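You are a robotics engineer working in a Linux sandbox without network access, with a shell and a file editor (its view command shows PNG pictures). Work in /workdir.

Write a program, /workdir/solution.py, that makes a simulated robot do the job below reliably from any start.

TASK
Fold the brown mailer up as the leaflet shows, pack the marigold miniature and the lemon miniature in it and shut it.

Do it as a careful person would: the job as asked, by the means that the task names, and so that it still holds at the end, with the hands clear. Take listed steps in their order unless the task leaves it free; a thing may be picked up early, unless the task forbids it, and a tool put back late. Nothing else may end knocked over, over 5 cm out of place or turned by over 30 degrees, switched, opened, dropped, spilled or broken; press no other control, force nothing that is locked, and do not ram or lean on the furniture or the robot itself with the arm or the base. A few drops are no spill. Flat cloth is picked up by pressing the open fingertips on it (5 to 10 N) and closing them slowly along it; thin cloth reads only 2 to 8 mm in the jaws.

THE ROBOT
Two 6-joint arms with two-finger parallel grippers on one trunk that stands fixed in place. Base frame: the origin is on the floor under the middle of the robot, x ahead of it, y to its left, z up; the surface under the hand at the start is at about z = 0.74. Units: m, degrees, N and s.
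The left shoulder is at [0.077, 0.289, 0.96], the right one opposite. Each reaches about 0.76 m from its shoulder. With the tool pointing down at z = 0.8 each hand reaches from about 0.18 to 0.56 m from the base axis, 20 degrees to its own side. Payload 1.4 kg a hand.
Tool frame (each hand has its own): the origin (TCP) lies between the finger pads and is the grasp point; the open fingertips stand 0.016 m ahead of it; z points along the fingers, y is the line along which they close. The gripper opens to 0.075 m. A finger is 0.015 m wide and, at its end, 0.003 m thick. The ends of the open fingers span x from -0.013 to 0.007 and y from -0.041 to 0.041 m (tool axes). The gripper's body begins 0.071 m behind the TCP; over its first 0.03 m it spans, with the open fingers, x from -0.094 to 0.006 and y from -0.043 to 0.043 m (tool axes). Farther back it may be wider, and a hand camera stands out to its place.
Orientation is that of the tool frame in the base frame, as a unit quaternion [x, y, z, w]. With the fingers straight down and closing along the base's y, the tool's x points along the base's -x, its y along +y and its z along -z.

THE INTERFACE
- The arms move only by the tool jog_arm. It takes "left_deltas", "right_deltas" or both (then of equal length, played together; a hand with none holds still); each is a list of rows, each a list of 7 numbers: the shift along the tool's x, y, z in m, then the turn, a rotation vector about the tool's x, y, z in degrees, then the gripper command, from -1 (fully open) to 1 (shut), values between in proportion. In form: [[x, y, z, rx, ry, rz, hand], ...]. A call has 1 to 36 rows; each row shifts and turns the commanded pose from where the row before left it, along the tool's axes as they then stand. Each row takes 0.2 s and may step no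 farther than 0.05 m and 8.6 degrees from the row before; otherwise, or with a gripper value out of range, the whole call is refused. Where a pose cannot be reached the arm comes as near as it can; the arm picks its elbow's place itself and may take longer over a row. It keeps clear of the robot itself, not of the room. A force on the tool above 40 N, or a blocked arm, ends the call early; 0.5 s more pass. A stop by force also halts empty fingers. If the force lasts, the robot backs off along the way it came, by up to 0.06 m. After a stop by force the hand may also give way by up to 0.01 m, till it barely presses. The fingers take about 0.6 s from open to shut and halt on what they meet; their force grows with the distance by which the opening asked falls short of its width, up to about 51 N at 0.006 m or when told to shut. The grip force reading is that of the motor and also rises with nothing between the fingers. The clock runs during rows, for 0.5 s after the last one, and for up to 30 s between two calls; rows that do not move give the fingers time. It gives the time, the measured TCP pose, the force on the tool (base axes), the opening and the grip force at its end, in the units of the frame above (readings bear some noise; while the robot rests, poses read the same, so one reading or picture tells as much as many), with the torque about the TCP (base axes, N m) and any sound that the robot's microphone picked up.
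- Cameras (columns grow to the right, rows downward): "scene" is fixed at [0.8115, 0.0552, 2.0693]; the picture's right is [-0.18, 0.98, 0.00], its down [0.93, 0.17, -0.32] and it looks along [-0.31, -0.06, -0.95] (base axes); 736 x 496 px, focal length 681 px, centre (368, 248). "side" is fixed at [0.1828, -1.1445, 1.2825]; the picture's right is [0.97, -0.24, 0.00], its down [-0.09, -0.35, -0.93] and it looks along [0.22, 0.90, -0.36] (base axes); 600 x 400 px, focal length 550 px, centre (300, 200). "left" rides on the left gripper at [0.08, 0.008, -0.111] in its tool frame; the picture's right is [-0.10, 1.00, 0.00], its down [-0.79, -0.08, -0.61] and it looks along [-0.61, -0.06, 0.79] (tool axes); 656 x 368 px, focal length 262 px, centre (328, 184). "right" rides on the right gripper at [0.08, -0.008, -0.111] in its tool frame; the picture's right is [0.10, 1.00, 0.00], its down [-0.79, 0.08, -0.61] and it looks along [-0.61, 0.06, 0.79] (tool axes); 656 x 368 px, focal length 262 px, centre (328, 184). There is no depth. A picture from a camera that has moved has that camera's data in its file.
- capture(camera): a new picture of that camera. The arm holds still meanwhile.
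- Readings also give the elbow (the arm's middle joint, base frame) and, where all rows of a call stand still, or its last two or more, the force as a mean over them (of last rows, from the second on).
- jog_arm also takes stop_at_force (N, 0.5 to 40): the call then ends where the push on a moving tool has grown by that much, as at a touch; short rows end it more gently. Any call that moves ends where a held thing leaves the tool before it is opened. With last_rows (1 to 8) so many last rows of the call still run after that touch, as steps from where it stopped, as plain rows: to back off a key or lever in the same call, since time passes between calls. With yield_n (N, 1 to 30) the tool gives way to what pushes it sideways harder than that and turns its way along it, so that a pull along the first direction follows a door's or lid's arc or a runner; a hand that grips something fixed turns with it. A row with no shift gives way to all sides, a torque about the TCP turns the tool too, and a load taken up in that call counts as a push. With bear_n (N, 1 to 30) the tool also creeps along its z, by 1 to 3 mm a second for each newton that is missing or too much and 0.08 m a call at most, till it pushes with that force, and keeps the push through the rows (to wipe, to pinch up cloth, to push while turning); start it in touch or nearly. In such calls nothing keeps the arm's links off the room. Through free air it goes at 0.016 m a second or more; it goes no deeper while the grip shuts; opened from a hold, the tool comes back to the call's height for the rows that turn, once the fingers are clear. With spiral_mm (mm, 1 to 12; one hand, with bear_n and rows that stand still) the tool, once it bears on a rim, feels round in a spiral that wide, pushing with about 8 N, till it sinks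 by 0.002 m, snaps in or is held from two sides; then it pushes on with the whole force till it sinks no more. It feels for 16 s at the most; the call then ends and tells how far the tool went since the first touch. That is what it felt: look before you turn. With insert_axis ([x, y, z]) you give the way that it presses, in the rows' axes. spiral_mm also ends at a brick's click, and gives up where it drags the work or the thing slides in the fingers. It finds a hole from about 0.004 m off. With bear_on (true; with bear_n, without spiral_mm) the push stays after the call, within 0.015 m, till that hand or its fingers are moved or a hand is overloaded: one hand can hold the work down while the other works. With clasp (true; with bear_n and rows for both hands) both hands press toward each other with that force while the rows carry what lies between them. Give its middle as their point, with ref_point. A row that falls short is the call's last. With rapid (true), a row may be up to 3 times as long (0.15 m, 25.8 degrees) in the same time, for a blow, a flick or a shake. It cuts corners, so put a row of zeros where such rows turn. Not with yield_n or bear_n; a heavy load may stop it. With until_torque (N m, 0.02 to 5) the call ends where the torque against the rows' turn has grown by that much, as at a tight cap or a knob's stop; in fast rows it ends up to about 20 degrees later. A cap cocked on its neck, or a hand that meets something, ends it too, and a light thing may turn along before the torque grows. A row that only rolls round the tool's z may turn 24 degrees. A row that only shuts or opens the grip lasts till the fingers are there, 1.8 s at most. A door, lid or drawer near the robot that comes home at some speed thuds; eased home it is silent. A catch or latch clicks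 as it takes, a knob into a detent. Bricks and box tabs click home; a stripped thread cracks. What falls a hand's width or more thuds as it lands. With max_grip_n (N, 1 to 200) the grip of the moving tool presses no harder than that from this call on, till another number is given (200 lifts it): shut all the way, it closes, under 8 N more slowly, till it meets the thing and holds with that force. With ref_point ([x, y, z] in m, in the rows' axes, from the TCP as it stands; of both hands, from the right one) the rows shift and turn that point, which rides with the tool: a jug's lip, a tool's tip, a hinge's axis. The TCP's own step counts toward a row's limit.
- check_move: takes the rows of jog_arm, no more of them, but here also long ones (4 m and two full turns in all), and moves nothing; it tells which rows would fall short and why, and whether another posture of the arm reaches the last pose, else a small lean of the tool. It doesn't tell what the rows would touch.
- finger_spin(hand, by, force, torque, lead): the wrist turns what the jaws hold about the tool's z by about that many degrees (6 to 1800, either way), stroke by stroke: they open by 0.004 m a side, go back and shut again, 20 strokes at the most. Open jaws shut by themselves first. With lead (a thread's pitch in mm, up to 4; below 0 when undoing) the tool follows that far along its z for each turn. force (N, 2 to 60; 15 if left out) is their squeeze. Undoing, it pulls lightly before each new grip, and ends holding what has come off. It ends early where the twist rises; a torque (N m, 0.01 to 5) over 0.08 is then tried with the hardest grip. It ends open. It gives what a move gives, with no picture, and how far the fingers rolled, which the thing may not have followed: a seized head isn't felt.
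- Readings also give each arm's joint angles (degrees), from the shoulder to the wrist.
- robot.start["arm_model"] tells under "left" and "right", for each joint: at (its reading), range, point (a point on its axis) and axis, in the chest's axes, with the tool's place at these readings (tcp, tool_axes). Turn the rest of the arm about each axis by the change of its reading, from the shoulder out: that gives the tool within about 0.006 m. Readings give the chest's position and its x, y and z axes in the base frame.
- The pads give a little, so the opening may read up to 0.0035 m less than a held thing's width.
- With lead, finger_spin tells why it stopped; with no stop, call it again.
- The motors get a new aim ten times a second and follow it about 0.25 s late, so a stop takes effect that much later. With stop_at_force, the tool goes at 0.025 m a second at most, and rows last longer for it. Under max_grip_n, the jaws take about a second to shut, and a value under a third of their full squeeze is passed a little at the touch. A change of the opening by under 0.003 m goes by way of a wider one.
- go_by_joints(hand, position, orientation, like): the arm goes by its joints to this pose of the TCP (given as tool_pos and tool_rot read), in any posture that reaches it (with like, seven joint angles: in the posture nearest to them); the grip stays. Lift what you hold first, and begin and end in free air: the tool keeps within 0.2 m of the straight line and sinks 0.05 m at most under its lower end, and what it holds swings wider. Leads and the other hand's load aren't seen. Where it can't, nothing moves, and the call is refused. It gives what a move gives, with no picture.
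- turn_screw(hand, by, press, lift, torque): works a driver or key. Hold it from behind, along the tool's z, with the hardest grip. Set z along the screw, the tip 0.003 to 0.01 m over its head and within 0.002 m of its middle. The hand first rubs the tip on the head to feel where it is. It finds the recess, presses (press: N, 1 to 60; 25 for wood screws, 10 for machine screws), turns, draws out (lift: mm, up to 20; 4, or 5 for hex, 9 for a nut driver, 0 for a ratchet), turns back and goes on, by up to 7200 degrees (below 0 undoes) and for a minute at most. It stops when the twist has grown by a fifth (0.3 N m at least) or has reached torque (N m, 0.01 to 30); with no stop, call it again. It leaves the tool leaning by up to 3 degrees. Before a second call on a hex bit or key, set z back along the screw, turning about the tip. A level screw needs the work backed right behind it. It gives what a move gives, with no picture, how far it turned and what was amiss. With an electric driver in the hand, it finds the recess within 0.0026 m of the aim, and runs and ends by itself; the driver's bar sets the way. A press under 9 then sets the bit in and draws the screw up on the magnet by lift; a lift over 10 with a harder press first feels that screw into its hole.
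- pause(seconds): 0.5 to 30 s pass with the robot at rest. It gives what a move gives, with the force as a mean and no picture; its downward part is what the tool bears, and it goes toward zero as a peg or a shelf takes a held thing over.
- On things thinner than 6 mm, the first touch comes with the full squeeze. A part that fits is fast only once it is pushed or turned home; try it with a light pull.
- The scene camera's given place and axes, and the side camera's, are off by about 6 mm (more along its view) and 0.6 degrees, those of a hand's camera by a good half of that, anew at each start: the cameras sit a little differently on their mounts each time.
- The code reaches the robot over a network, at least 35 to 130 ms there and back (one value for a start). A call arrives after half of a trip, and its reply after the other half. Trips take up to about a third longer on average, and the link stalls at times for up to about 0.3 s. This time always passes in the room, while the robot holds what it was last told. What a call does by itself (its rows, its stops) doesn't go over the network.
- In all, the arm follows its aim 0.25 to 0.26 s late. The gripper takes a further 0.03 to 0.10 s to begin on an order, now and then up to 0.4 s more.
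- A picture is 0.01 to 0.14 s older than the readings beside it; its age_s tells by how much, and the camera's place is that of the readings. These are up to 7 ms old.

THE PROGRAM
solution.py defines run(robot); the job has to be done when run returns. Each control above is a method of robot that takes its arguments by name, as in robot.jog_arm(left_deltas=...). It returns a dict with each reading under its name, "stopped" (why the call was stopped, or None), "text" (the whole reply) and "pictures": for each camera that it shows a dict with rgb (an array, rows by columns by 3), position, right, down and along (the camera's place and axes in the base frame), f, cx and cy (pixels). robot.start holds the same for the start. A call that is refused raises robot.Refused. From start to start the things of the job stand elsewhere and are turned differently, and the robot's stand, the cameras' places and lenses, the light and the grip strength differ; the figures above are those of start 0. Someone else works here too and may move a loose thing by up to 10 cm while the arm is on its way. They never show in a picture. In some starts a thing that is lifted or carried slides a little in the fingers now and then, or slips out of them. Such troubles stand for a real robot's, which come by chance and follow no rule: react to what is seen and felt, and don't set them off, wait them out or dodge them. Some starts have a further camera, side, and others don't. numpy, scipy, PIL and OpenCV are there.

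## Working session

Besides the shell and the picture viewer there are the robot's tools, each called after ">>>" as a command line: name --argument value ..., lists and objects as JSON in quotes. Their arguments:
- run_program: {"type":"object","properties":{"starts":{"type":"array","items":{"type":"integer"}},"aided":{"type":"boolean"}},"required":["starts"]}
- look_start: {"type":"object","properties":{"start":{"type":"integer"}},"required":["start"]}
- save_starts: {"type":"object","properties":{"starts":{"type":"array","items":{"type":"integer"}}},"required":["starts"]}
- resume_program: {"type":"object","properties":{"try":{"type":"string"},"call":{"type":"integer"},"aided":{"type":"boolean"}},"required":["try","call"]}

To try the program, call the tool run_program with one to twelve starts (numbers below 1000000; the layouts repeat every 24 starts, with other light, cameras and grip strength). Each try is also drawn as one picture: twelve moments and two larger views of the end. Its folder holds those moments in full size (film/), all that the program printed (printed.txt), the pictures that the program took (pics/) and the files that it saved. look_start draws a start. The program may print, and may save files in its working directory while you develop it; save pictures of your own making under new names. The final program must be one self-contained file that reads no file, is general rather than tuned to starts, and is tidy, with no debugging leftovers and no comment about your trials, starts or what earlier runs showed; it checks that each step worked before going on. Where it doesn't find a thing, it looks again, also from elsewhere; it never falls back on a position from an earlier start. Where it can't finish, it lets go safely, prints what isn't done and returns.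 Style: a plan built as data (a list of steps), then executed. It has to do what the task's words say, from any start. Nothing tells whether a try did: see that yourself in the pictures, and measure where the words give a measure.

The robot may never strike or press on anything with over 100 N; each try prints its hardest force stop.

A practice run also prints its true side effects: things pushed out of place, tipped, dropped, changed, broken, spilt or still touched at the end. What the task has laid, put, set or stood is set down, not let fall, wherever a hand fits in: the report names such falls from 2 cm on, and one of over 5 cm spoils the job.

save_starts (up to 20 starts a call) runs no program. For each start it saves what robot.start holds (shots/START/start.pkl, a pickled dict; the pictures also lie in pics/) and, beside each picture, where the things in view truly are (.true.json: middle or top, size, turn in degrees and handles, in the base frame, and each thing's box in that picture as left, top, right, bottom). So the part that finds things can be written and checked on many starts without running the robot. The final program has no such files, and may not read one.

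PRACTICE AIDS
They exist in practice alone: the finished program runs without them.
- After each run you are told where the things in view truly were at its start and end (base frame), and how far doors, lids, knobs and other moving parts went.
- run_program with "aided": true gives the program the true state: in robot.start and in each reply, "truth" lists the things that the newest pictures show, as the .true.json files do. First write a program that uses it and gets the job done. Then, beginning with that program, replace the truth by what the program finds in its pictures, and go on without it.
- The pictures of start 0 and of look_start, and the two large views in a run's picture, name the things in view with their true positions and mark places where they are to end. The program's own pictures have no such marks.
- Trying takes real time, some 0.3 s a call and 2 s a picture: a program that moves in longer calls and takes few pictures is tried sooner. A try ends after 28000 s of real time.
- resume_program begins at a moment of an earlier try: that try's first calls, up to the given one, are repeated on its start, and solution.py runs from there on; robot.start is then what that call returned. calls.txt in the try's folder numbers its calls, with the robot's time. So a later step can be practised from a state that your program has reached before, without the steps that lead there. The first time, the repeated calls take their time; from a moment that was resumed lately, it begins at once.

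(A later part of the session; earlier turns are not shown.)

```bash
cd /workdir; cat dev/mot.py
```

```text
from lib import *
import lib
cs=lambda d:(np.cos(np.radians(d)),np.sin(np.radians(d)))
def att(lu,lv,head):
    t=np.hypot(lu,lv); R=frame([0,0,-1],[*cs(head),0])
    return rot([-lv,lu,0],t)@R if t else R
OTHER={'left':'right','right':'left'}
def w(u,v,z,o=(0,0,-90),op=0,y=0,f=None): return (u,v,z,*o,op,y,f)
class M:
    "motions in the box frame; u and lean are given for the right hand and mirrored for the left"
    trim={h:np.zeros(3) for h in HANDS}
    def __init__(s,b,fake=None): s.b=b; s.fake=fake; s.cam=None; s.look(); s.last={}
    def look(s): s.c,s.B=s.b.box(); s.c[2]=0.74
    def W(s,h,u,v,z,lu=0,lv=0,head=-90,op=0,y=0,f=None):
        k=-SG[h]; R=s.B@att(k*lu,lv,head if k>0 else 180-head); tip=s.c+s.B@A([k*u,v,z])/1000; p=tip-R@A([0,k*y,16])/1000
        if f is not None: p,R=pushing(h,tip,p,R,s.B@(A(f)*[k,1,1]))
        return p+s.trim[h],R,1-2*op/75
    def mv(s,h,*w,step=0.02,ang=7,**kw): s.last[h]=w[-1]; return s.b.move(h,*[s.W(h,*x) for x in w],step=step,ang=ang,**kw)
    def mv2(s,l,r,step=0.02,**kw): s.last={'left':l[-1],'right':r[-1]}; return s.b.both([s.W('left',*x) for x in l],[s.W('right',*x) for x in r],step=step,**kw)
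    def settle(s,*hs):
        for h in hs:
            tip=lambda p,R:p+R@[0,0,0.016]
            s.trim[h]=tip(*s.b.cmd[h])-tip(*s.b.pose(h))
    def tip(s,h):
        p,R=s.b.pose(h); return 1000*s.B.T@(p+R@[0,0,0.016]-s.c)*[-SG[h],1,1]
    def hold(s,h,u,v,o,force,z=1.5):
        s.mv(h,w(u,v,z+14,o)); s.settle(h); s.mv(h,w(u,v,z-2,o),w(u,v,z-2,o,f=(0,0,-force)),step=0.006)
    def lift(s,h,u,v,o,z=1.5):
        s.mv(h,w(u,v,z,o),w(u,v,z+20,o),step=0.008)
    def feel(s,h,u,v,o,force=4.5,z0=0):
        b=s.b; z=z0+3; s.mv(h,w(u,v,z0+12,o)); s.settle(h)
        for i in range(9):
            s.mv(h,w(u,v,z,o))
            if b.F(h)[2]>force: break
            z-=2
        return z
    def log(s,tag,*hs):
        b=s.b; a=b.ang(); c,B=b.box(); d=1000*s.B.T@(c-s.c)
        o=f"[{b.n} {b.r['time']:.0f}s] {tag}: "+' '.join(f'{k}={v:.0f}' for k,v in sorted(a.items()) if abs(v)>1.5)+' | box %.0f %.0f %.0f t%.0f'%(d[0],d[1],rv(s.B.T@B)[2],b.thing('brown mailer')['tilt'])
        for h in hs: o+=' %s%s F%s'%(h[0],s.tip(h).round().astype(int),(s.B.T@b.F(h)*[-SG[h],1,1]).round().astype(int))
        if not s.fake and s.cam: b.snap(s.cam); o+=' #'
        if s.fake: o+='  '+s.fake.report(); s.fake.shot(tag)
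        lib.P(o)
def arc(v0,r,th,sg=-1): return v0+sg*r*cs(th)[0],r*cs(th)[1]
L_,R_=HANDS
def roles(m): return (L_,R_) if m.B[1,1]>0 else (R_,L_)
HB=(0,-32,(0,-48,180))
def C0(m,N=3,top=36):
    h,k=roles(m); O=(0,-10,0); R=207.5
    W={h:[w(0,276,80,O),w(0,276,30,O)],k:[w(0,-110,110,HB[2]),w(0,-45,45,HB[2])]}; m.mv2(W[L_],W[R_],step=0.04)
    m.hold(k,*HB,14); m.log('hold base',k); m.look()
    z0=m.feel(h,0,276,O); P('z0',z0)
    def pt(t,l,dz=0,n=N): c,s=cs(t); return w(0,53.5+R*c+3,R*s+z0+dz,(R*s/12,l,0),f=(0,-n*c,-n*s))
    m.mv(h,w(0,264,z0,O),pt(0,-10),step=0.005); m.log('edge',h)
    m.mv(h,pt(3.5,-10),step=0.003); m.log('lift',h)
    m.mv(h,pt(10,-10,2),pt(20,-10,3),step=0.006); m.log('20',h)
    m.mv(h,pt(top,-10,3),step=0.008); m.log('top',h)
    m.mv(h,pt(top-12,-10,3,1),pt(top-18,-5,3,-6),w(0,300,70,(0,20,0)),step=0.012); m.log('off',h)
def scoop(m,h):
    O=(6,36,0); m.mv(h,w(0,285,45,O)); m.mv(h,w(0,282,16,O),step=0.008); m.settle(h); m.mv(h,w(0,272,5,O),w(0,240,5,O),step=0.008); m.log('scoop',h)
def F0(m,N=12,u=25):
    k,h=roles(m); O=(0,10,180); H=(-u,10,(0,25,0)); R=53.2
    W={h:[w(u,-150,90,O),w(u,-121,30,O)],k:[w(-u,50,110,H[2]),w(*H[:2],35,H[2])]}; m.mv2(W[L_],W[R_],step=0.04)
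    m.hold(k,*H,24); m.log('hold base',k); m.look()
    z0=m.feel(h,u,-121,O); P('z0',z0)
    def pt(t,n): c,s=cs(t); return w(u,-53.5-R*c-3,R*s+z0,O,f=(0,n*c+2*s,-n*s+2*c*(t>0)))
    m.mv(h,w(u,-110,z0,O),pt(0,N),step=0.005); m.log('edge',h)
    m.mv(h,pt(14,N),step=0.003); m.log('lift',h)
    m.mv(h,pt(30,N),step=0.004); m.log('30',h)
    m.mv(h,pt(45,N),step=0.004); m.log('45',h)
    m.mv(h,pt(65,N*0.8),step=0.004); m.log('65',h)
    m.mv(h,w(u,-85,50,O),w(u,-125,70,(0,-10,180))); m.lift(k,*H); m.mv(k,w(0,120,90,(0,10,0))); m.log('off',h); m.look()
def C1(m,N=4,top=56):
    h,k=roles(m); O=(0,-10,0); R=207.5
    m.mv(h,w(0,280,40,O)); z0=m.feel(h,0,276,O)
    m.mv(h,w(0,262,z0,O),w(0,262,z0,O,f=(0,-13,0)),step=0.006); m.log('seat',h); dv=m.tip(h)[1]+6-261
    def pt(t,dz=0,n=N): c,s=cs(t); return w(0,53.5+R*c+dv,R*s+z0+dz,(R*s/12,-10,0),f=(0,-n*c,-n*s))
    m.mv(h,pt(0)); m.log('eased',h)
    m.mv(h,pt(0.8),pt(1.6),pt(2.6),pt(4),pt(6,1),pt(10,2),pt(20,2),pt(32,0,N*0.9),pt(44,-4,N*0.8),pt(top,-8,N*0.7),step=0.012); m.log('top',h)
    m.mv(h,pt(top-15,-4,1),pt(top-25,0,-6),w(0,285,100,(5,10,0)),step=0.015); m.log('off',h); a=m.b.ang()
    return a['B']*207+a['L']*153>1500
def F1(m,wait=0.5,test=False):
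    k,h=roles(m); u=20; H=(-15,25,(0,32,0)); o=lambda l:(0,-l,180)
    W={h:[w(u,-150,90,o(15)),w(u,-125,40,o(20))],k:[w(-15,70,110,H[2]),w(*H[:2],35,H[2])]}; m.mv2(W[L_],W[R_],step=0.04)
    m.hold(k,*H,18); m.log('hold base',k); m.look()
    m.mv(h,w(u,-122,16,o(25)),step=0.008); m.settle(h)
    def pt(t,r,l,f=0): c,s=cs(t); return w(u,-53.5-r*c-3*s,r*s+3*max(0,-c),o(l),f=(0,f*s,f*c))
    m.mv(h,w(u,-112,10,o(25)),w(u,-100,11,o(25)),pt(35,40,28,3),pt(60,38,30,4),pt(90,38,30,5),step=0.008); m.log('90',h)
    m.mv(h,pt(115,38,25,5),pt(140,38,18,5),step=0.008); m.log('140',h)
    m.mv(h,pt(160,38,12,5),step=0.006); m.log('160',h)
    m.mv(h,pt(178,38,8,10),step=0.004); m.log('178',h)
    m.b.take(m.b.robot.pause(seconds=wait)); m.log('waited',h)
    m.mv(h,pt(160,40,12),pt(130,42,20),pt(100,42,28),pt(60,50,28),pt(60,90,20)); m.log('up',h)
    if test:
        m.b.take(m.b.robot.pause(seconds=10)); m.log('later',h)
        m.mv(h,w(u,-30,80,o(0)),w(u,-35,35,o(0)),w(u,-72,35,o(0)),step=0.01); m.log('pushed out',h)
        m.mv(h,w(u,-40,36,o(0))); m.log('released',h)
        m.mv(h,w(u,-72,35,o(0)),w(u,-88,22,o(0)),step=0.01); m.log('pushed out',h)
        m.mv(h,w(u,-72,35,o(0)),w(u,-40,36,o(0))); m.log('released',h)
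        m.mv(h,w(u,-72,35,o(0)),w(u,-88,22,o(0)),w(u,-94,5,o(0)),step=0.008); m.log('pushed out',h)
        m.mv(h,w(u,-88,22,o(0)),w(u,-72,35,o(0)),w(u,-40,36,o(0))); m.log('released',h)
def T0(m,N=16,u=0):
    h,k=roles(m); O=(0,-10,0); H=(0,150,(0,-40,180)); R=48.9
    W={h:[w(u,290,90,O),w(u,276,30,O)],k:[w(0,30,110,H[2]),w(*H[:2],35,H[2])]}; m.mv2(W[L_],W[R_],step=0.04)
    m.hold(k,*H,24); m.log('hold lid',k); m.look()
    z0=m.feel(h,u,276,O); P('z0',z0)
    def pt(t,n): c,s=cs(t); return w(u,212.1+R*c+3,R*s+z0,O,f=(0,-n*c-2*s,-n*s+2*c*(t>0)))
    m.mv(h,w(u,264,z0,O),pt(0,N),step=0.005); m.log('edge',h)
    m.mv(h,pt(14,N),step=0.003); m.log('lift',h)
    m.mv(h,pt(30,N),step=0.004); m.log('30',h)
    m.mv(h,pt(45,N),step=0.004); m.log('45',h)
    m.mv(h,pt(60,N*0.9),pt(72,N*0.8),step=0.004); m.log('72',h)
    m.mv(h,w(u,235,52,O),w(u,285,70,(0,10,0))); m.lift(k,*H); m.mv(k,w(0,60,70,HB[2]),w(0,-20,50,HB[2])); m.log('off',h)
    m.hold(k,*HB,14); m.log('hold base',k); m.look()
def C2(m):
    h,k=roles(m); H=HB; scoop(m,h)
    def pt(t,r,l,f=0): c,s=cs(t); return w(0,*arc(53.5,r,t,1),(r*s/12,l,0),f=(0,-f*s,f*c))
    m.mv(h,pt(15,186,38),pt(32,182,38),pt(50,178,38),pt(65,178,36),pt(80,180,30),pt(95,182,25),step=0.015); m.log('95',h)
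    m.mv(h,pt(110,184,20,1),pt(125,186,15,1),step=0.015); m.log('125',h)
    m.mv(h,pt(105,170,30),pt(85,140,42),pt(78,92,48)); m.log('regrip',h)
    m.mv(h,pt(100,92,40),pt(120,94,30,1),pt(138,96,20,2),step=0.015); m.log('138',h)
    m.mv(k,w(*H[:2],3,H[2]),w(0,-40,14,H[2]),w(0,-170,120,H[2])); m.log('holder out',h)
    m.mv(h,pt(155,97,16,2),step=0.012); m.log('155',h)
    m.mv(h,pt(170,98,14,3),step=0.005); m.log('170',h); m.b.take(m.b.robot.pause(seconds=WAIT[0])); m.log('waited',h)
    m.mv(h,pt(155,100,16),pt(135,110,20),pt(110,130,30),pt(85,160,36),pt(62,185,36),pt(58,230,30)); m.log('up'); m.look()
HS=(176,0,(34,-4,-45))
def A3(m,U=70,lu=56,lv=-14,hd=-95,v0=160):
    far=np.clip((m.c[0]-0.41)/0.08,0,1); lv-=14*far
    H=(55,-15,(42,-10,10)); O=(lu,lv,hd)
    m.mv2([w(90,30,150,H[2]),w(*H[:2],70,H[2])],[w(150,-60,150,(20,0,-45)),w(185,120,100,O),w(165,v0,30,O)],step=0.04); m.settle(R_)
    m.hold(L_,*H,16); m.log('hold base',L_); m.look()
    def pt(t,r,u,*o): return w(u,*arc(53.5,r,t,1),o)
    r=v0-53.5
    m.mv(R_,w(150,v0,12,O),w(U+15,v0,12,O)); m.log('under',R_)
    m.mv(R_,pt(15,r,U,*O),pt(30,r,U-5,*O)); m.log('30',R_)
    m.mv(R_,pt(45,r,U-10,lu,lv+4,hd),pt(65,r,U-15,lu-2,lv+10,hd),pt(90,100,55,50,lv+16,-90)); m.log('90',R_)
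    m.mv(R_,pt(65,r,55,lu-2,lv+10,hd),pt(35,r,50,lu,lv+4,hd)); m.log('wait',R_)
    m.lift(L_,*H); m.mv(L_,w(100,-10,40,H[2]),w(*HS[:2],30,HS[2]))
    m.hold(L_,*HS,18); m.log('hold flap',L_); m.look()
    m.mv(R_,pt(60,r,45,lu-2,lv+10,hd),pt(85,100,40,50,lv+16,-90),pt(105,95,35,42,8,-88)); m.log('105',R_)
    m.mv(R_,pt(122,88,30,32,8,-85),pt(140,82,30,24,8,-85)); m.log('140',R_)
    m.mv(R_,pt(150,78,30,18,5,-85),pt(165,76,30,15,0,-85),step=0.01); m.log('165',R_)
    m.mv(R_,pt(145,80,40,25,8,-85),pt(120,90,50,35,5,-85),pt(95,100,70,42,0,-85),pt(68,105,100,45,-5,-85),pt(68,105,190,45,-5,-85)); m.log('up'); m.look()
def A4(m,deep=9):
    u=15; O=(5,-10,0)
    m.mv(R_,w(190,0,120,(30,0,-45)),w(120,-110,90,(10,-5,-10)),w(u,-120,60,O),w(u,-120,25,O),step=0.04); m.settle(R_)
    m.mv(R_,w(u,-105,12,O),w(u,-74,24,O,f=(0,2,0)),w(u,-50,34,O,f=(0,4,0)),step=0.012); m.log('F90',R_)
    m.mv(R_,w(u,-30,33,O,f=(0,3,-2)),w(u,-19,23,O,f=(0,2,-4)),step=0.01); m.log('F145',R_)
    m.mv(R_,w(u,-15,deep,O,f=(0,1,-6)),step=0.005); m.log('F168',R_)
    m.mv(R_,w(u,-20,28,O),w(u,-45,42,O),w(u,-80,45,O),w(u,-85,80,O)); m.log('up')

def upright(h,p,head=-90,want=8):
    "least-leaning attitude that reaches p"
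    for lean in range(0,50,4):
        d=unit([0.06-p[0],SG[h]*0.3-p[1]]); R=rot([-d[1],d[0],0],lean)@frame([0,0,-1],[-1,0,0])
        if ik(h,p-R@[0,0,0.016],R)[1]>=want: return R
    return R
def tipw(h,p,R=None,g=1):
    p=A(p,float); R=upright(h,p) if R is None else R
    return p-R@[0,0,0.016],R,g
def S0(m,x0=0.41,y0=0.0,yaw0=-90,bear=5,its=5):
    b=m.b
    for it in range(its):
        m.look(); yaw=np.degrees(np.arctan2(m.B[1,0],m.B[0,0])); dy=(yaw0-yaw+180)%360-180; dc=A([x0,y0,0.74])-m.c
        P('S0',it,dc.round(4),round(dy,1))
        if np.linalg.norm(dc)<0.012 and abs(dy)<4: break
        turn=np.clip(dy*1.2+4*np.sign(dy)*(abs(dy)>2),-70,70); a0=-turn/2
        def pts(t,z): return {h:m.c+dc*t+Rz(a0+turn*t)@[0,SG[h]*0.085,0]+[0,0,z] for h in HANDS}
        Rs={h:[upright(h,pts(t,0)[h]) for t in(0,1)] for h in HANDS}
        def way(t,z,off={'left':0,'right':0}): return {h:tipw(h,pts(t,z)[h]+off[h],interp(m.c,Rs[h][0],m.c,Rs[h][1],t)[1]) for h in HANDS}
        def go(*ws,**kw): b.both([w['left'] for w in ws],[w['right'] for w in ws],**kw)
        go(way(0,0.06),way(0,0.015),step=0.04); z=0.002
        go(way(0,z)); go(*[way(0,z)]*6,bear_n=bear)
        p0={h:b.pose(h)[0]-b.cmd[h][0] for h in HANDS}
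        n=int(max(np.linalg.norm(pts(1,0)[h]-pts(0,0)[h]) for h in HANDS)/0.003)+1
        go(*[way(t,z) for t in np.arange(1,n+1)/n],bear_n=bear); m.log('dragged',*HANDS)
        off={h:np.zeros(3) for h in HANDS}; d={h:unit(pts(1,0)[h]-pts(0.95,0)[h]) for h in HANDS}
        for k in range(3):
            miss={h:(way(1,z)[h][0]+p0[h]+0.008*d[h]-b.pose(h)[0])*[1,1,0] for h in HANDS}
            if max(np.linalg.norm(x) for x in miss.values())<0.004: break
            o2={h:off[h]+miss[h] for h in HANDS}
            go(*[way(1,z,{h:off[h]+miss[h]*t for h in HANDS}) for t in np.arange(1,9)/8],bear_n=bear); off=o2; m.log('caught up',*HANDS)
        go(way(1,z,{h:(b.pose(h)[0]-way(1,z)[h][0]-0.008*d[h])*[1,1,0] for h in HANDS}),step=0.01); m.log('relaxed',*HANDS)
        b.both(*[[(b.cmd[h][0]+[0,0,0.05],)] for h in HANDS],step=0.01); m.log('up',*HANDS)
        for h in HANDS: resync(b,h,*way(1,0.06)[h][:2])
def park(m):
    m.b.both([([0.3,0.4,0.95],D,1)],[([0.3,-0.4,0.95],D,1)],step=0.045,ang=8)
WAIT=[0.5]
def creep(m,ang=122,waits=(0.5,4,15,30,90)):
    k,h=roles(m); u=20; H=(-15,25,(0,32,0)); o=lambda l:(0,-l,180)
    W={h:[w(u,-150,90,o(15)),w(u,-125,40,o(20))],k:[w(-15,70,110,H[2]),w(*H[:2],35,H[2])]}; m.mv2(W[L_],W[R_],step=0.04)
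    m.hold(k,*H,18); m.log('hold base',k); m.look()
    m.mv(h,w(u,-122,16,o(25)),step=0.008); m.settle(h)
    def pt(t,r,l,f=0): c,s=cs(t); return w(u,-53.5-r*c-3*s,r*s+3*max(0,-c),o(l),f=(0,f*s,f*c))
    m.mv(h,w(u,-112,10,o(25)),w(u,-100,11,o(25)),pt(35,40,28,3),pt(60,38,30,4),pt(90,38,30,5),step=0.008); m.log('90',h)
    for t in waits:
        m.mv(h,pt(90,38,30,5),pt(ang,38,24,5),step=0.008); m.log('in',h)
        while t>0: m.b.take(m.b.robot.pause(seconds=min(t,30))); t-=30; m.log('waited',h)
        m.mv(h,pt(90,40,28),pt(45,42,28)); m.log('up',h)

def wait(m,t): m.b.take(m.b.robot.pause(seconds=t))
HW=(0,92,(0,48,0))
def B1(m,N=8,top=44,u=-25):
    "lift base and front wall together by the front edge"
    k,h=roles(m); O=(0,10,180); R=160.2
    W={h:[w(u,-150,90,O),w(u,-121,30,O)],k:[w(0,150,110,HW[2]),w(*HW[:2],35,HW[2])]}; m.mv2(W[L_],W[R_],step=0.04)
    m.hold(k,*HW,16); m.log('hold wall',k); m.look()
    z0=m.feel(h,u,-121,O); P('z0',z0)
    def pt(t,n,l=10): c,s=cs(t); return w(u,53.5-R*c-3,R*s+z0,(0,l,180),f=(0,n*c+1.5*s,-n*s+1.5*c*(t>0)))
    m.mv(h,w(u,-110,z0,O),pt(0,N),step=0.005); m.log('edge',h)
    m.mv(h,pt(1,N),pt(2,N),pt(3.5,N),pt(6,N),pt(15,N),pt(27,N,6),pt(top,N*0.8,0),step=0.007); m.log('top',h); wait(m,3)
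    m.mv(h,pt(top-8,3,0),w(u,-125,100,(0,-5,180)),w(u,-140,70,(0,-15,180)),step=0.012); m.log('off',h)
def B2(m,top=122,u=-10):
    k,h=roles(m)
    def pt(t,r,l,f=0): c,s=cs(t); return w(u,53.5-r*c-3*s,r*s-3*c,(0,-l,180),f=(0,f*s,f*c))
    m.mv(h,w(u,-130,22,(0,-38,180)),w(u,-115,18,(0,-40,180))); m.settle(h)
    m.mv(h,w(u,-84,16,(0,-40,180)),pt(20,133,40,1),pt(40,130,40,1),pt(55,128,40,2),step=0.012); m.log('55',h)
    m.mv(h,pt(70,128,40,2),pt(85,128,40,2),pt(100,128,38,2),step=0.015); m.log('100',h)
    m.mv(h,pt(top-10,128,35,2),pt(top,128,32,2),step=0.012); m.log('top',h,k); wait(m,5)
    m.mv(h,pt(top-20,128,36),pt(top-40,128,40),pt(top-60,128,42),pt(top-70,120,46),step=0.02); m.log('off',h)

HL=(0,196,(0,40,0))
def B3(m,top=152,u=-10):
    k,h=roles(m); r=68
    def pt(t,r,l,f=0): c,s=cs(t); return w(u,53.5-r*c-3*s,r*s-3*c,(0,-l,180),f=(0,f*s,f*c))
    m.lift(k,*HW); m.mv(k,w(*HL[:2],22,HL[2])); m.hold(k,*HL,14); m.log('hold lid',k)
    m.mv(h,pt(50,r+10,50),pt(70,r,48,1),pt(90,r,44,2),pt(110,r,38,3),step=0.01); m.log('110',h)
    m.mv(h,pt(125,r,32,3),pt(140,r,26,4),step=0.008); m.log('140',h)
    m.mv(h,pt(top,r,22,6),step=0.004); m.log('top',h); wait(m,5)
    m.mv(h,pt(135,r,26),pt(120,r,32),pt(100,r,42),pt(75,r,48),pt(60,r+40,42),step=0.015); m.log('off',h)
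def B4(m,u=24,x0=0.41):
    h,k=roles(m)
    def pt(t,d,l,op=0,n=0,dz=0):
        "F hinge line at base angle t, fingertip d up the wall, which leans l toward the lid"
        c,s=cs(t); return w(u,53.5-107*c+d*cs(l)[1],107*s+d*cs(l)[0]+dz,(0,l,0),op,f=(0,n*c,-n*s))
    def on(r,l,op): c,s=cs(t0); return w(u,53.5-r*c,r*s,(0,l,0),op)
    m.lift(h,*HL); m.mv2(*[{h:[w(u,200,120,(0,30,0),0),w(u,130,195,(0,26,0),75)],k:[w(0,-100,130,(0,-30,180)),w(0,-220,150,(0,-10,180))]}[x] for x in HANDS],step=0.03)
    t0=m.b.thing('brown mailer')['tilt']
    m.mv(h,on(190,24,75)); m.settle(h); m.mv(h,on(160,20,75),on(128,14,75),step=0.012); m.log('around',h)
    m.mv(h,*[on(128,14,0)]*4); m.log('pinched',h)
    m.settle(h); d=m.tip(h)[2]-106
    m.mv(h,pt(85,d,12,n=4),pt(70,d,8,n=4),pt(55,d,6,n=3),step=0.01); m.log('55',h)
    m.mv(h,pt(40,d,4,n=2),pt(25,d,3),pt(10,d,3),pt(0,d,3,dz=3),step=0.012); m.log('down',h)
    turn(m,h,pt(0,d,3,dz=3),x0,0,-90)
    m.mv(h,pt(0,d,3,dz=1),*[pt(0,d,3,75,dz=1)]*3,w(u,-65,75,(0,0,0),75)); m.log('released',h); m.look()
def turn(m,h,wp,x,y,yaw):
    c0,B0=m.c,m.B; d=(yaw-rv(B0)[2]+180)%360-180; ws=[]
    for t in np.linspace(0,1,10)[1:]:
        m.c=c0+(A([x,y,0.74])-c0)*t; m.B=Rz(d*t)@B0; ws.append(m.W(h,*wp))
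    m.b.move(h,*ws,step=0.012,ang=5); m.log('turned',h)
def need(m,**k):
    a=m.b.ang()
    if any(a.get(n,v)<v for n,v in k.items()): P('NOT MET',k); raise Halt
def B5(m,top=158):
    "overfold the back wall: left hand on the left flap, right hand behind the lid"
    def pt(t,r,u,*o,f=0): c,s=cs(t); return w(u,53.5+r*c+3*s,r*s-3*c,o,f=(0,-f*s,f*c))
    m.mv2([w(230,-20,120,HS[2]),w(*HS[:2],35,HS[2])],[w(260,40,150,(30,0,-80)),w(215,125,70,(54,-6,-92))],step=0.04); m.settle(R_)
    m.hold(L_,*HS,18); m.log('hold flap',L_); m.look()
    m.mv(R_,pt(42,98,150,54,-6,-92),pt(42,98,62,54,-6,-92),step=0.015); m.log('behind',R_)
    m.mv(R_,pt(60,96,55,54,-2,-92,f=1),pt(85,92,45,50,6,-90,f=1),pt(105,88,35,42,10,-88,f=2),step=0.012); m.log('105',R_)
    m.mv(R_,pt(122,84,30,32,10,-85,f=2),pt(140,80,30,24,8,-85,f=3),step=0.012); m.log('140',R_)
    m.mv(R_,pt(top,78,30,18,5,-85,f=4),step=0.006); m.log('top',R_); wait(m,5)
    m.mv(R_,pt(140,80,30,24,8,-85),pt(120,86,40,35,8,-85),pt(95,92,60,46,4,-88),pt(65,98,75,52,-4,-90),pt(60,100,200,52,-4,-90),step=0.012); m.log('off'); m.look()

def F2(m,top=152):
    u=20; o=lambda l:(8,-l,0)
    def pt(t,r,l,f=0): c,s=cs(t); return w(u,-53.5-r*c-3*s,r*s+3*max(0,-c),o(l),f=(0,f*s,f*c))
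    m.mv(R_,w(220,0,130,(35,-5,-60)),w(120,-100,100,(15,-10,-15)),w(u,-115,60,o(12)),w(u,-112,24,o(14)),step=0.04); m.settle(R_)
    m.mv(R_,w(u,-92,22,o(14)),pt(60,38,14,3),pt(90,38,14,5),pt(115,38,14,5),pt(135,38,12,6),step=0.008); m.log('135',R_)
    m.mv(R_,pt(top,38,10,10),step=0.004); m.log('top',R_); wait(m,5)
    m.mv(R_,pt(135,38,12),pt(110,38,14),pt(85,40,14),pt(65,44,14),pt(65,85,10),step=0.012); m.log('off',R_); m.look()
EAR={1:((-25,40,8,190),(20,40,0,195),(60,38,-10,192),(90,30,-18,190),(120,20,-20,190),(148,16,-23,189)),
    -1:((-25,30,-12,195),(20,30,-12,195),(60,30,-10,195),(90,28,-8,192),(120,28,-5,192),(146,28,-4,192))}
def ear(m,h,sv,z=8,r=41):
    "sv=1: back ear, -1: front ear"
    def pt(a,lu,lv,hd,f=0,dz=0):
        c,s=cs(a); d=3+3*abs(s); return w(88.3+r*c+d*s,sv*(53.5-r*s+d*c),z+lu/8+dz,(lu,lv,hd),f=(-f*s,-sv*f*c,0))
    E=EAR[sv]; arc=[pt(*e,2*(e[0]>0)) for e in E]
    m.mv(h,pt(*E[0],dz=60),pt(*E[0],dz=10),step=0.025); m.settle(h)
    m.mv(h,*arc[:4],step=0.007); m.log('90',h)
    m.mv(h,*arc[4:],step=0.005); m.log('top',h); wait(m,4)
    m.mv(h,pt(*E[4]),pt(*E[3]),pt(*E[2]),step=0.008); m.mv(h,w(165,sv*15,70,E[2][1:])); m.log('off',h)
def E1(m,h=R_):
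    m.mv(h,w(130,-60,110,(20,-8,-60)),w(185,-10,100,(30,0,-120)),w(190,50,85,(40,6,190)),step=0.04)
    ear(m,h,1); ear(m,h,-1)
def swap(m,h):
    "h takes over holding the flap on its side"
    k=OTHER[h]; m.mv(h,w(190,-10,70,(32,-4,-100)),w(*HS[:2],35,HS[2]),step=0.03); m.hold(h,*HS,18); m.lift(k,*HS); m.mv(k,w(190,-10,90,HS[2])); m.log('swapped',h); m.look()
def refold(m):
    u=20; o=lambda l:(8,-l,0)
    def pt(t,r,l,sg=1): c,s=cs(t); return w(u,-53.5-r*c-3*s*sg,r*s+3*max(0,-c),o(l))
    m.mv(R_,w(u,-30,80,o(0)),w(u,-35,36,o(0))); m.settle(R_)
    for t in(78,66,50):
        m.mv(R_,pt(90,36,0,-1),pt(t,36,0,-1),step=0.005); m.log('out',R_); m.mv(R_,w(u,-38,36,o(0)),step=0.008); m.log('released',R_)
    m.mv(R_,w(u,-38,80,o(0)),w(u,-105,80,o(10)),w(u,-105,30,o(14)))
    for t in(80,98,112):
        m.mv(R_,pt(55,38,14),pt(t,38,14),step=0.006); m.log('in',R_); wait(m,4); m.mv(R_,pt(45,38,14),step=0.008); m.log('released',R_)

HI=(42,-12,(33,-8,-25))
def holdin(m,h):
    m.mv(h,w(110,-25,110,HI[2]),w(*HI[:2],75,HI[2]),w(*HI[:2],25,HI[2]),step=0.03); m.hold(h,*HI,15); m.log('hold inside',h); m.look()
def nudge(m,h):
    O=(42,0,-70)
    m.mv(h,w(200,20,110,O),w(190,125,115,O),w(108,125,115,O),w(108,42,118,O),step=0.02); m.log('nudge',h); m.mv(h,w(108,75,118,O),w(200,75,115,O)); m.log('nudged',h)
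def W1(m,h,N=8,v=0):
    "lift the side flap by its edge"
    R=111.7; O=(-10,0,-90)
    m.mv(h,w(230,v,80,(10,0,-90)),w(217,v,30,O),step=0.03); z0=m.feel(h,217,v,O); P('z0',z0)
    def pt(t,n,l=-10): c,s=cs(t); return w(90.8+R*c+3,v,R*s+z0,(l,0,-90),f=(-n*c-1.5*s,0,-n*s+1.5*c*(t>0)))
    m.mv(h,w(206,v,z0,O),pt(0,N),step=0.005); m.log('edge',h)
    m.mv(h,pt(1.5,N),pt(3,N),pt(5,N),pt(9,N),pt(20,N*0.8),pt(35,N*0.6,-5),pt(50,N*0.5,0),step=0.006); m.log('top',h); wait(m,2)
    m.mv(h,pt(44,2,0),w(215,v,85,(10,0,-90)),w(230,v,50,(25,0,-90)),step=0.012); m.log('off',h)
def W2(m,h,v=-8):
    "raise the outer wall and roll the inner wall over the ears"
    def pt(t,r,l,lv,f=0): c,s=cs(t); return w(90.8+r*c+3*s,v,r*s-3*c,(l,lv,-90),f=(-f*s,0,f*c))
    m.mv(h,w(220,v,18,(40,0,-90))); m.settle(h)
    m.mv(h,w(182,v,15,(40,0,-90)),pt(25,88,40,0,1),pt(45,86,40,-5,1),pt(70,86,38,-14,1),pt(90,88,34,-20,2),step=0.01); m.log('upright',h)
    def rl(a,r,l,op,f=2):
        "inner wall a degrees past upright; the inner jaw pushes"
        c,s=cs(a); return w(89.5-r*s+2*c,v,56+r*c+2*s,(l,-25,-90),op,y=-op/2*JS,f=(-f*c,0,-f*s))
    m.mv(h,rl(25,36,28,0),rl(55,38,20,20),rl(85,38,10,48),step=0.008); m.log('level',h)
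    m.mv(h,rl(105,38,4,44),rl(125,38,0,38),step=0.005); m.log('125',h)
    m.mv(h,w(78,v,27,(0,-25,-90),30),w(82,v,20,(0,-25,-90),22),step=0.004); m.log('150',h)
    m.mv(h,w(86,v,16,(0,-25,-90),13),step=0.003); m.log('165',h)
    m.mv(h,*[w(88,v,16,(0,-25,-90),6)]*3); m.log('6',h)
    m.mv(h,*[w(88,v,16,(0,-25,-90),0)]*4,max_grip_n=20); m.log('shut',h); wait(m,2)
    m.mv(h,*[w(88,v,16,(0,-25,-90),30)]*3,max_grip_n=200); m.log('open',h)
    m.mv(h,w(88,v-30,85,(0,-25,-90),30),w(170,v-30,110,(20,-15,-90),0)); m.log('off',h)
JS=1
```

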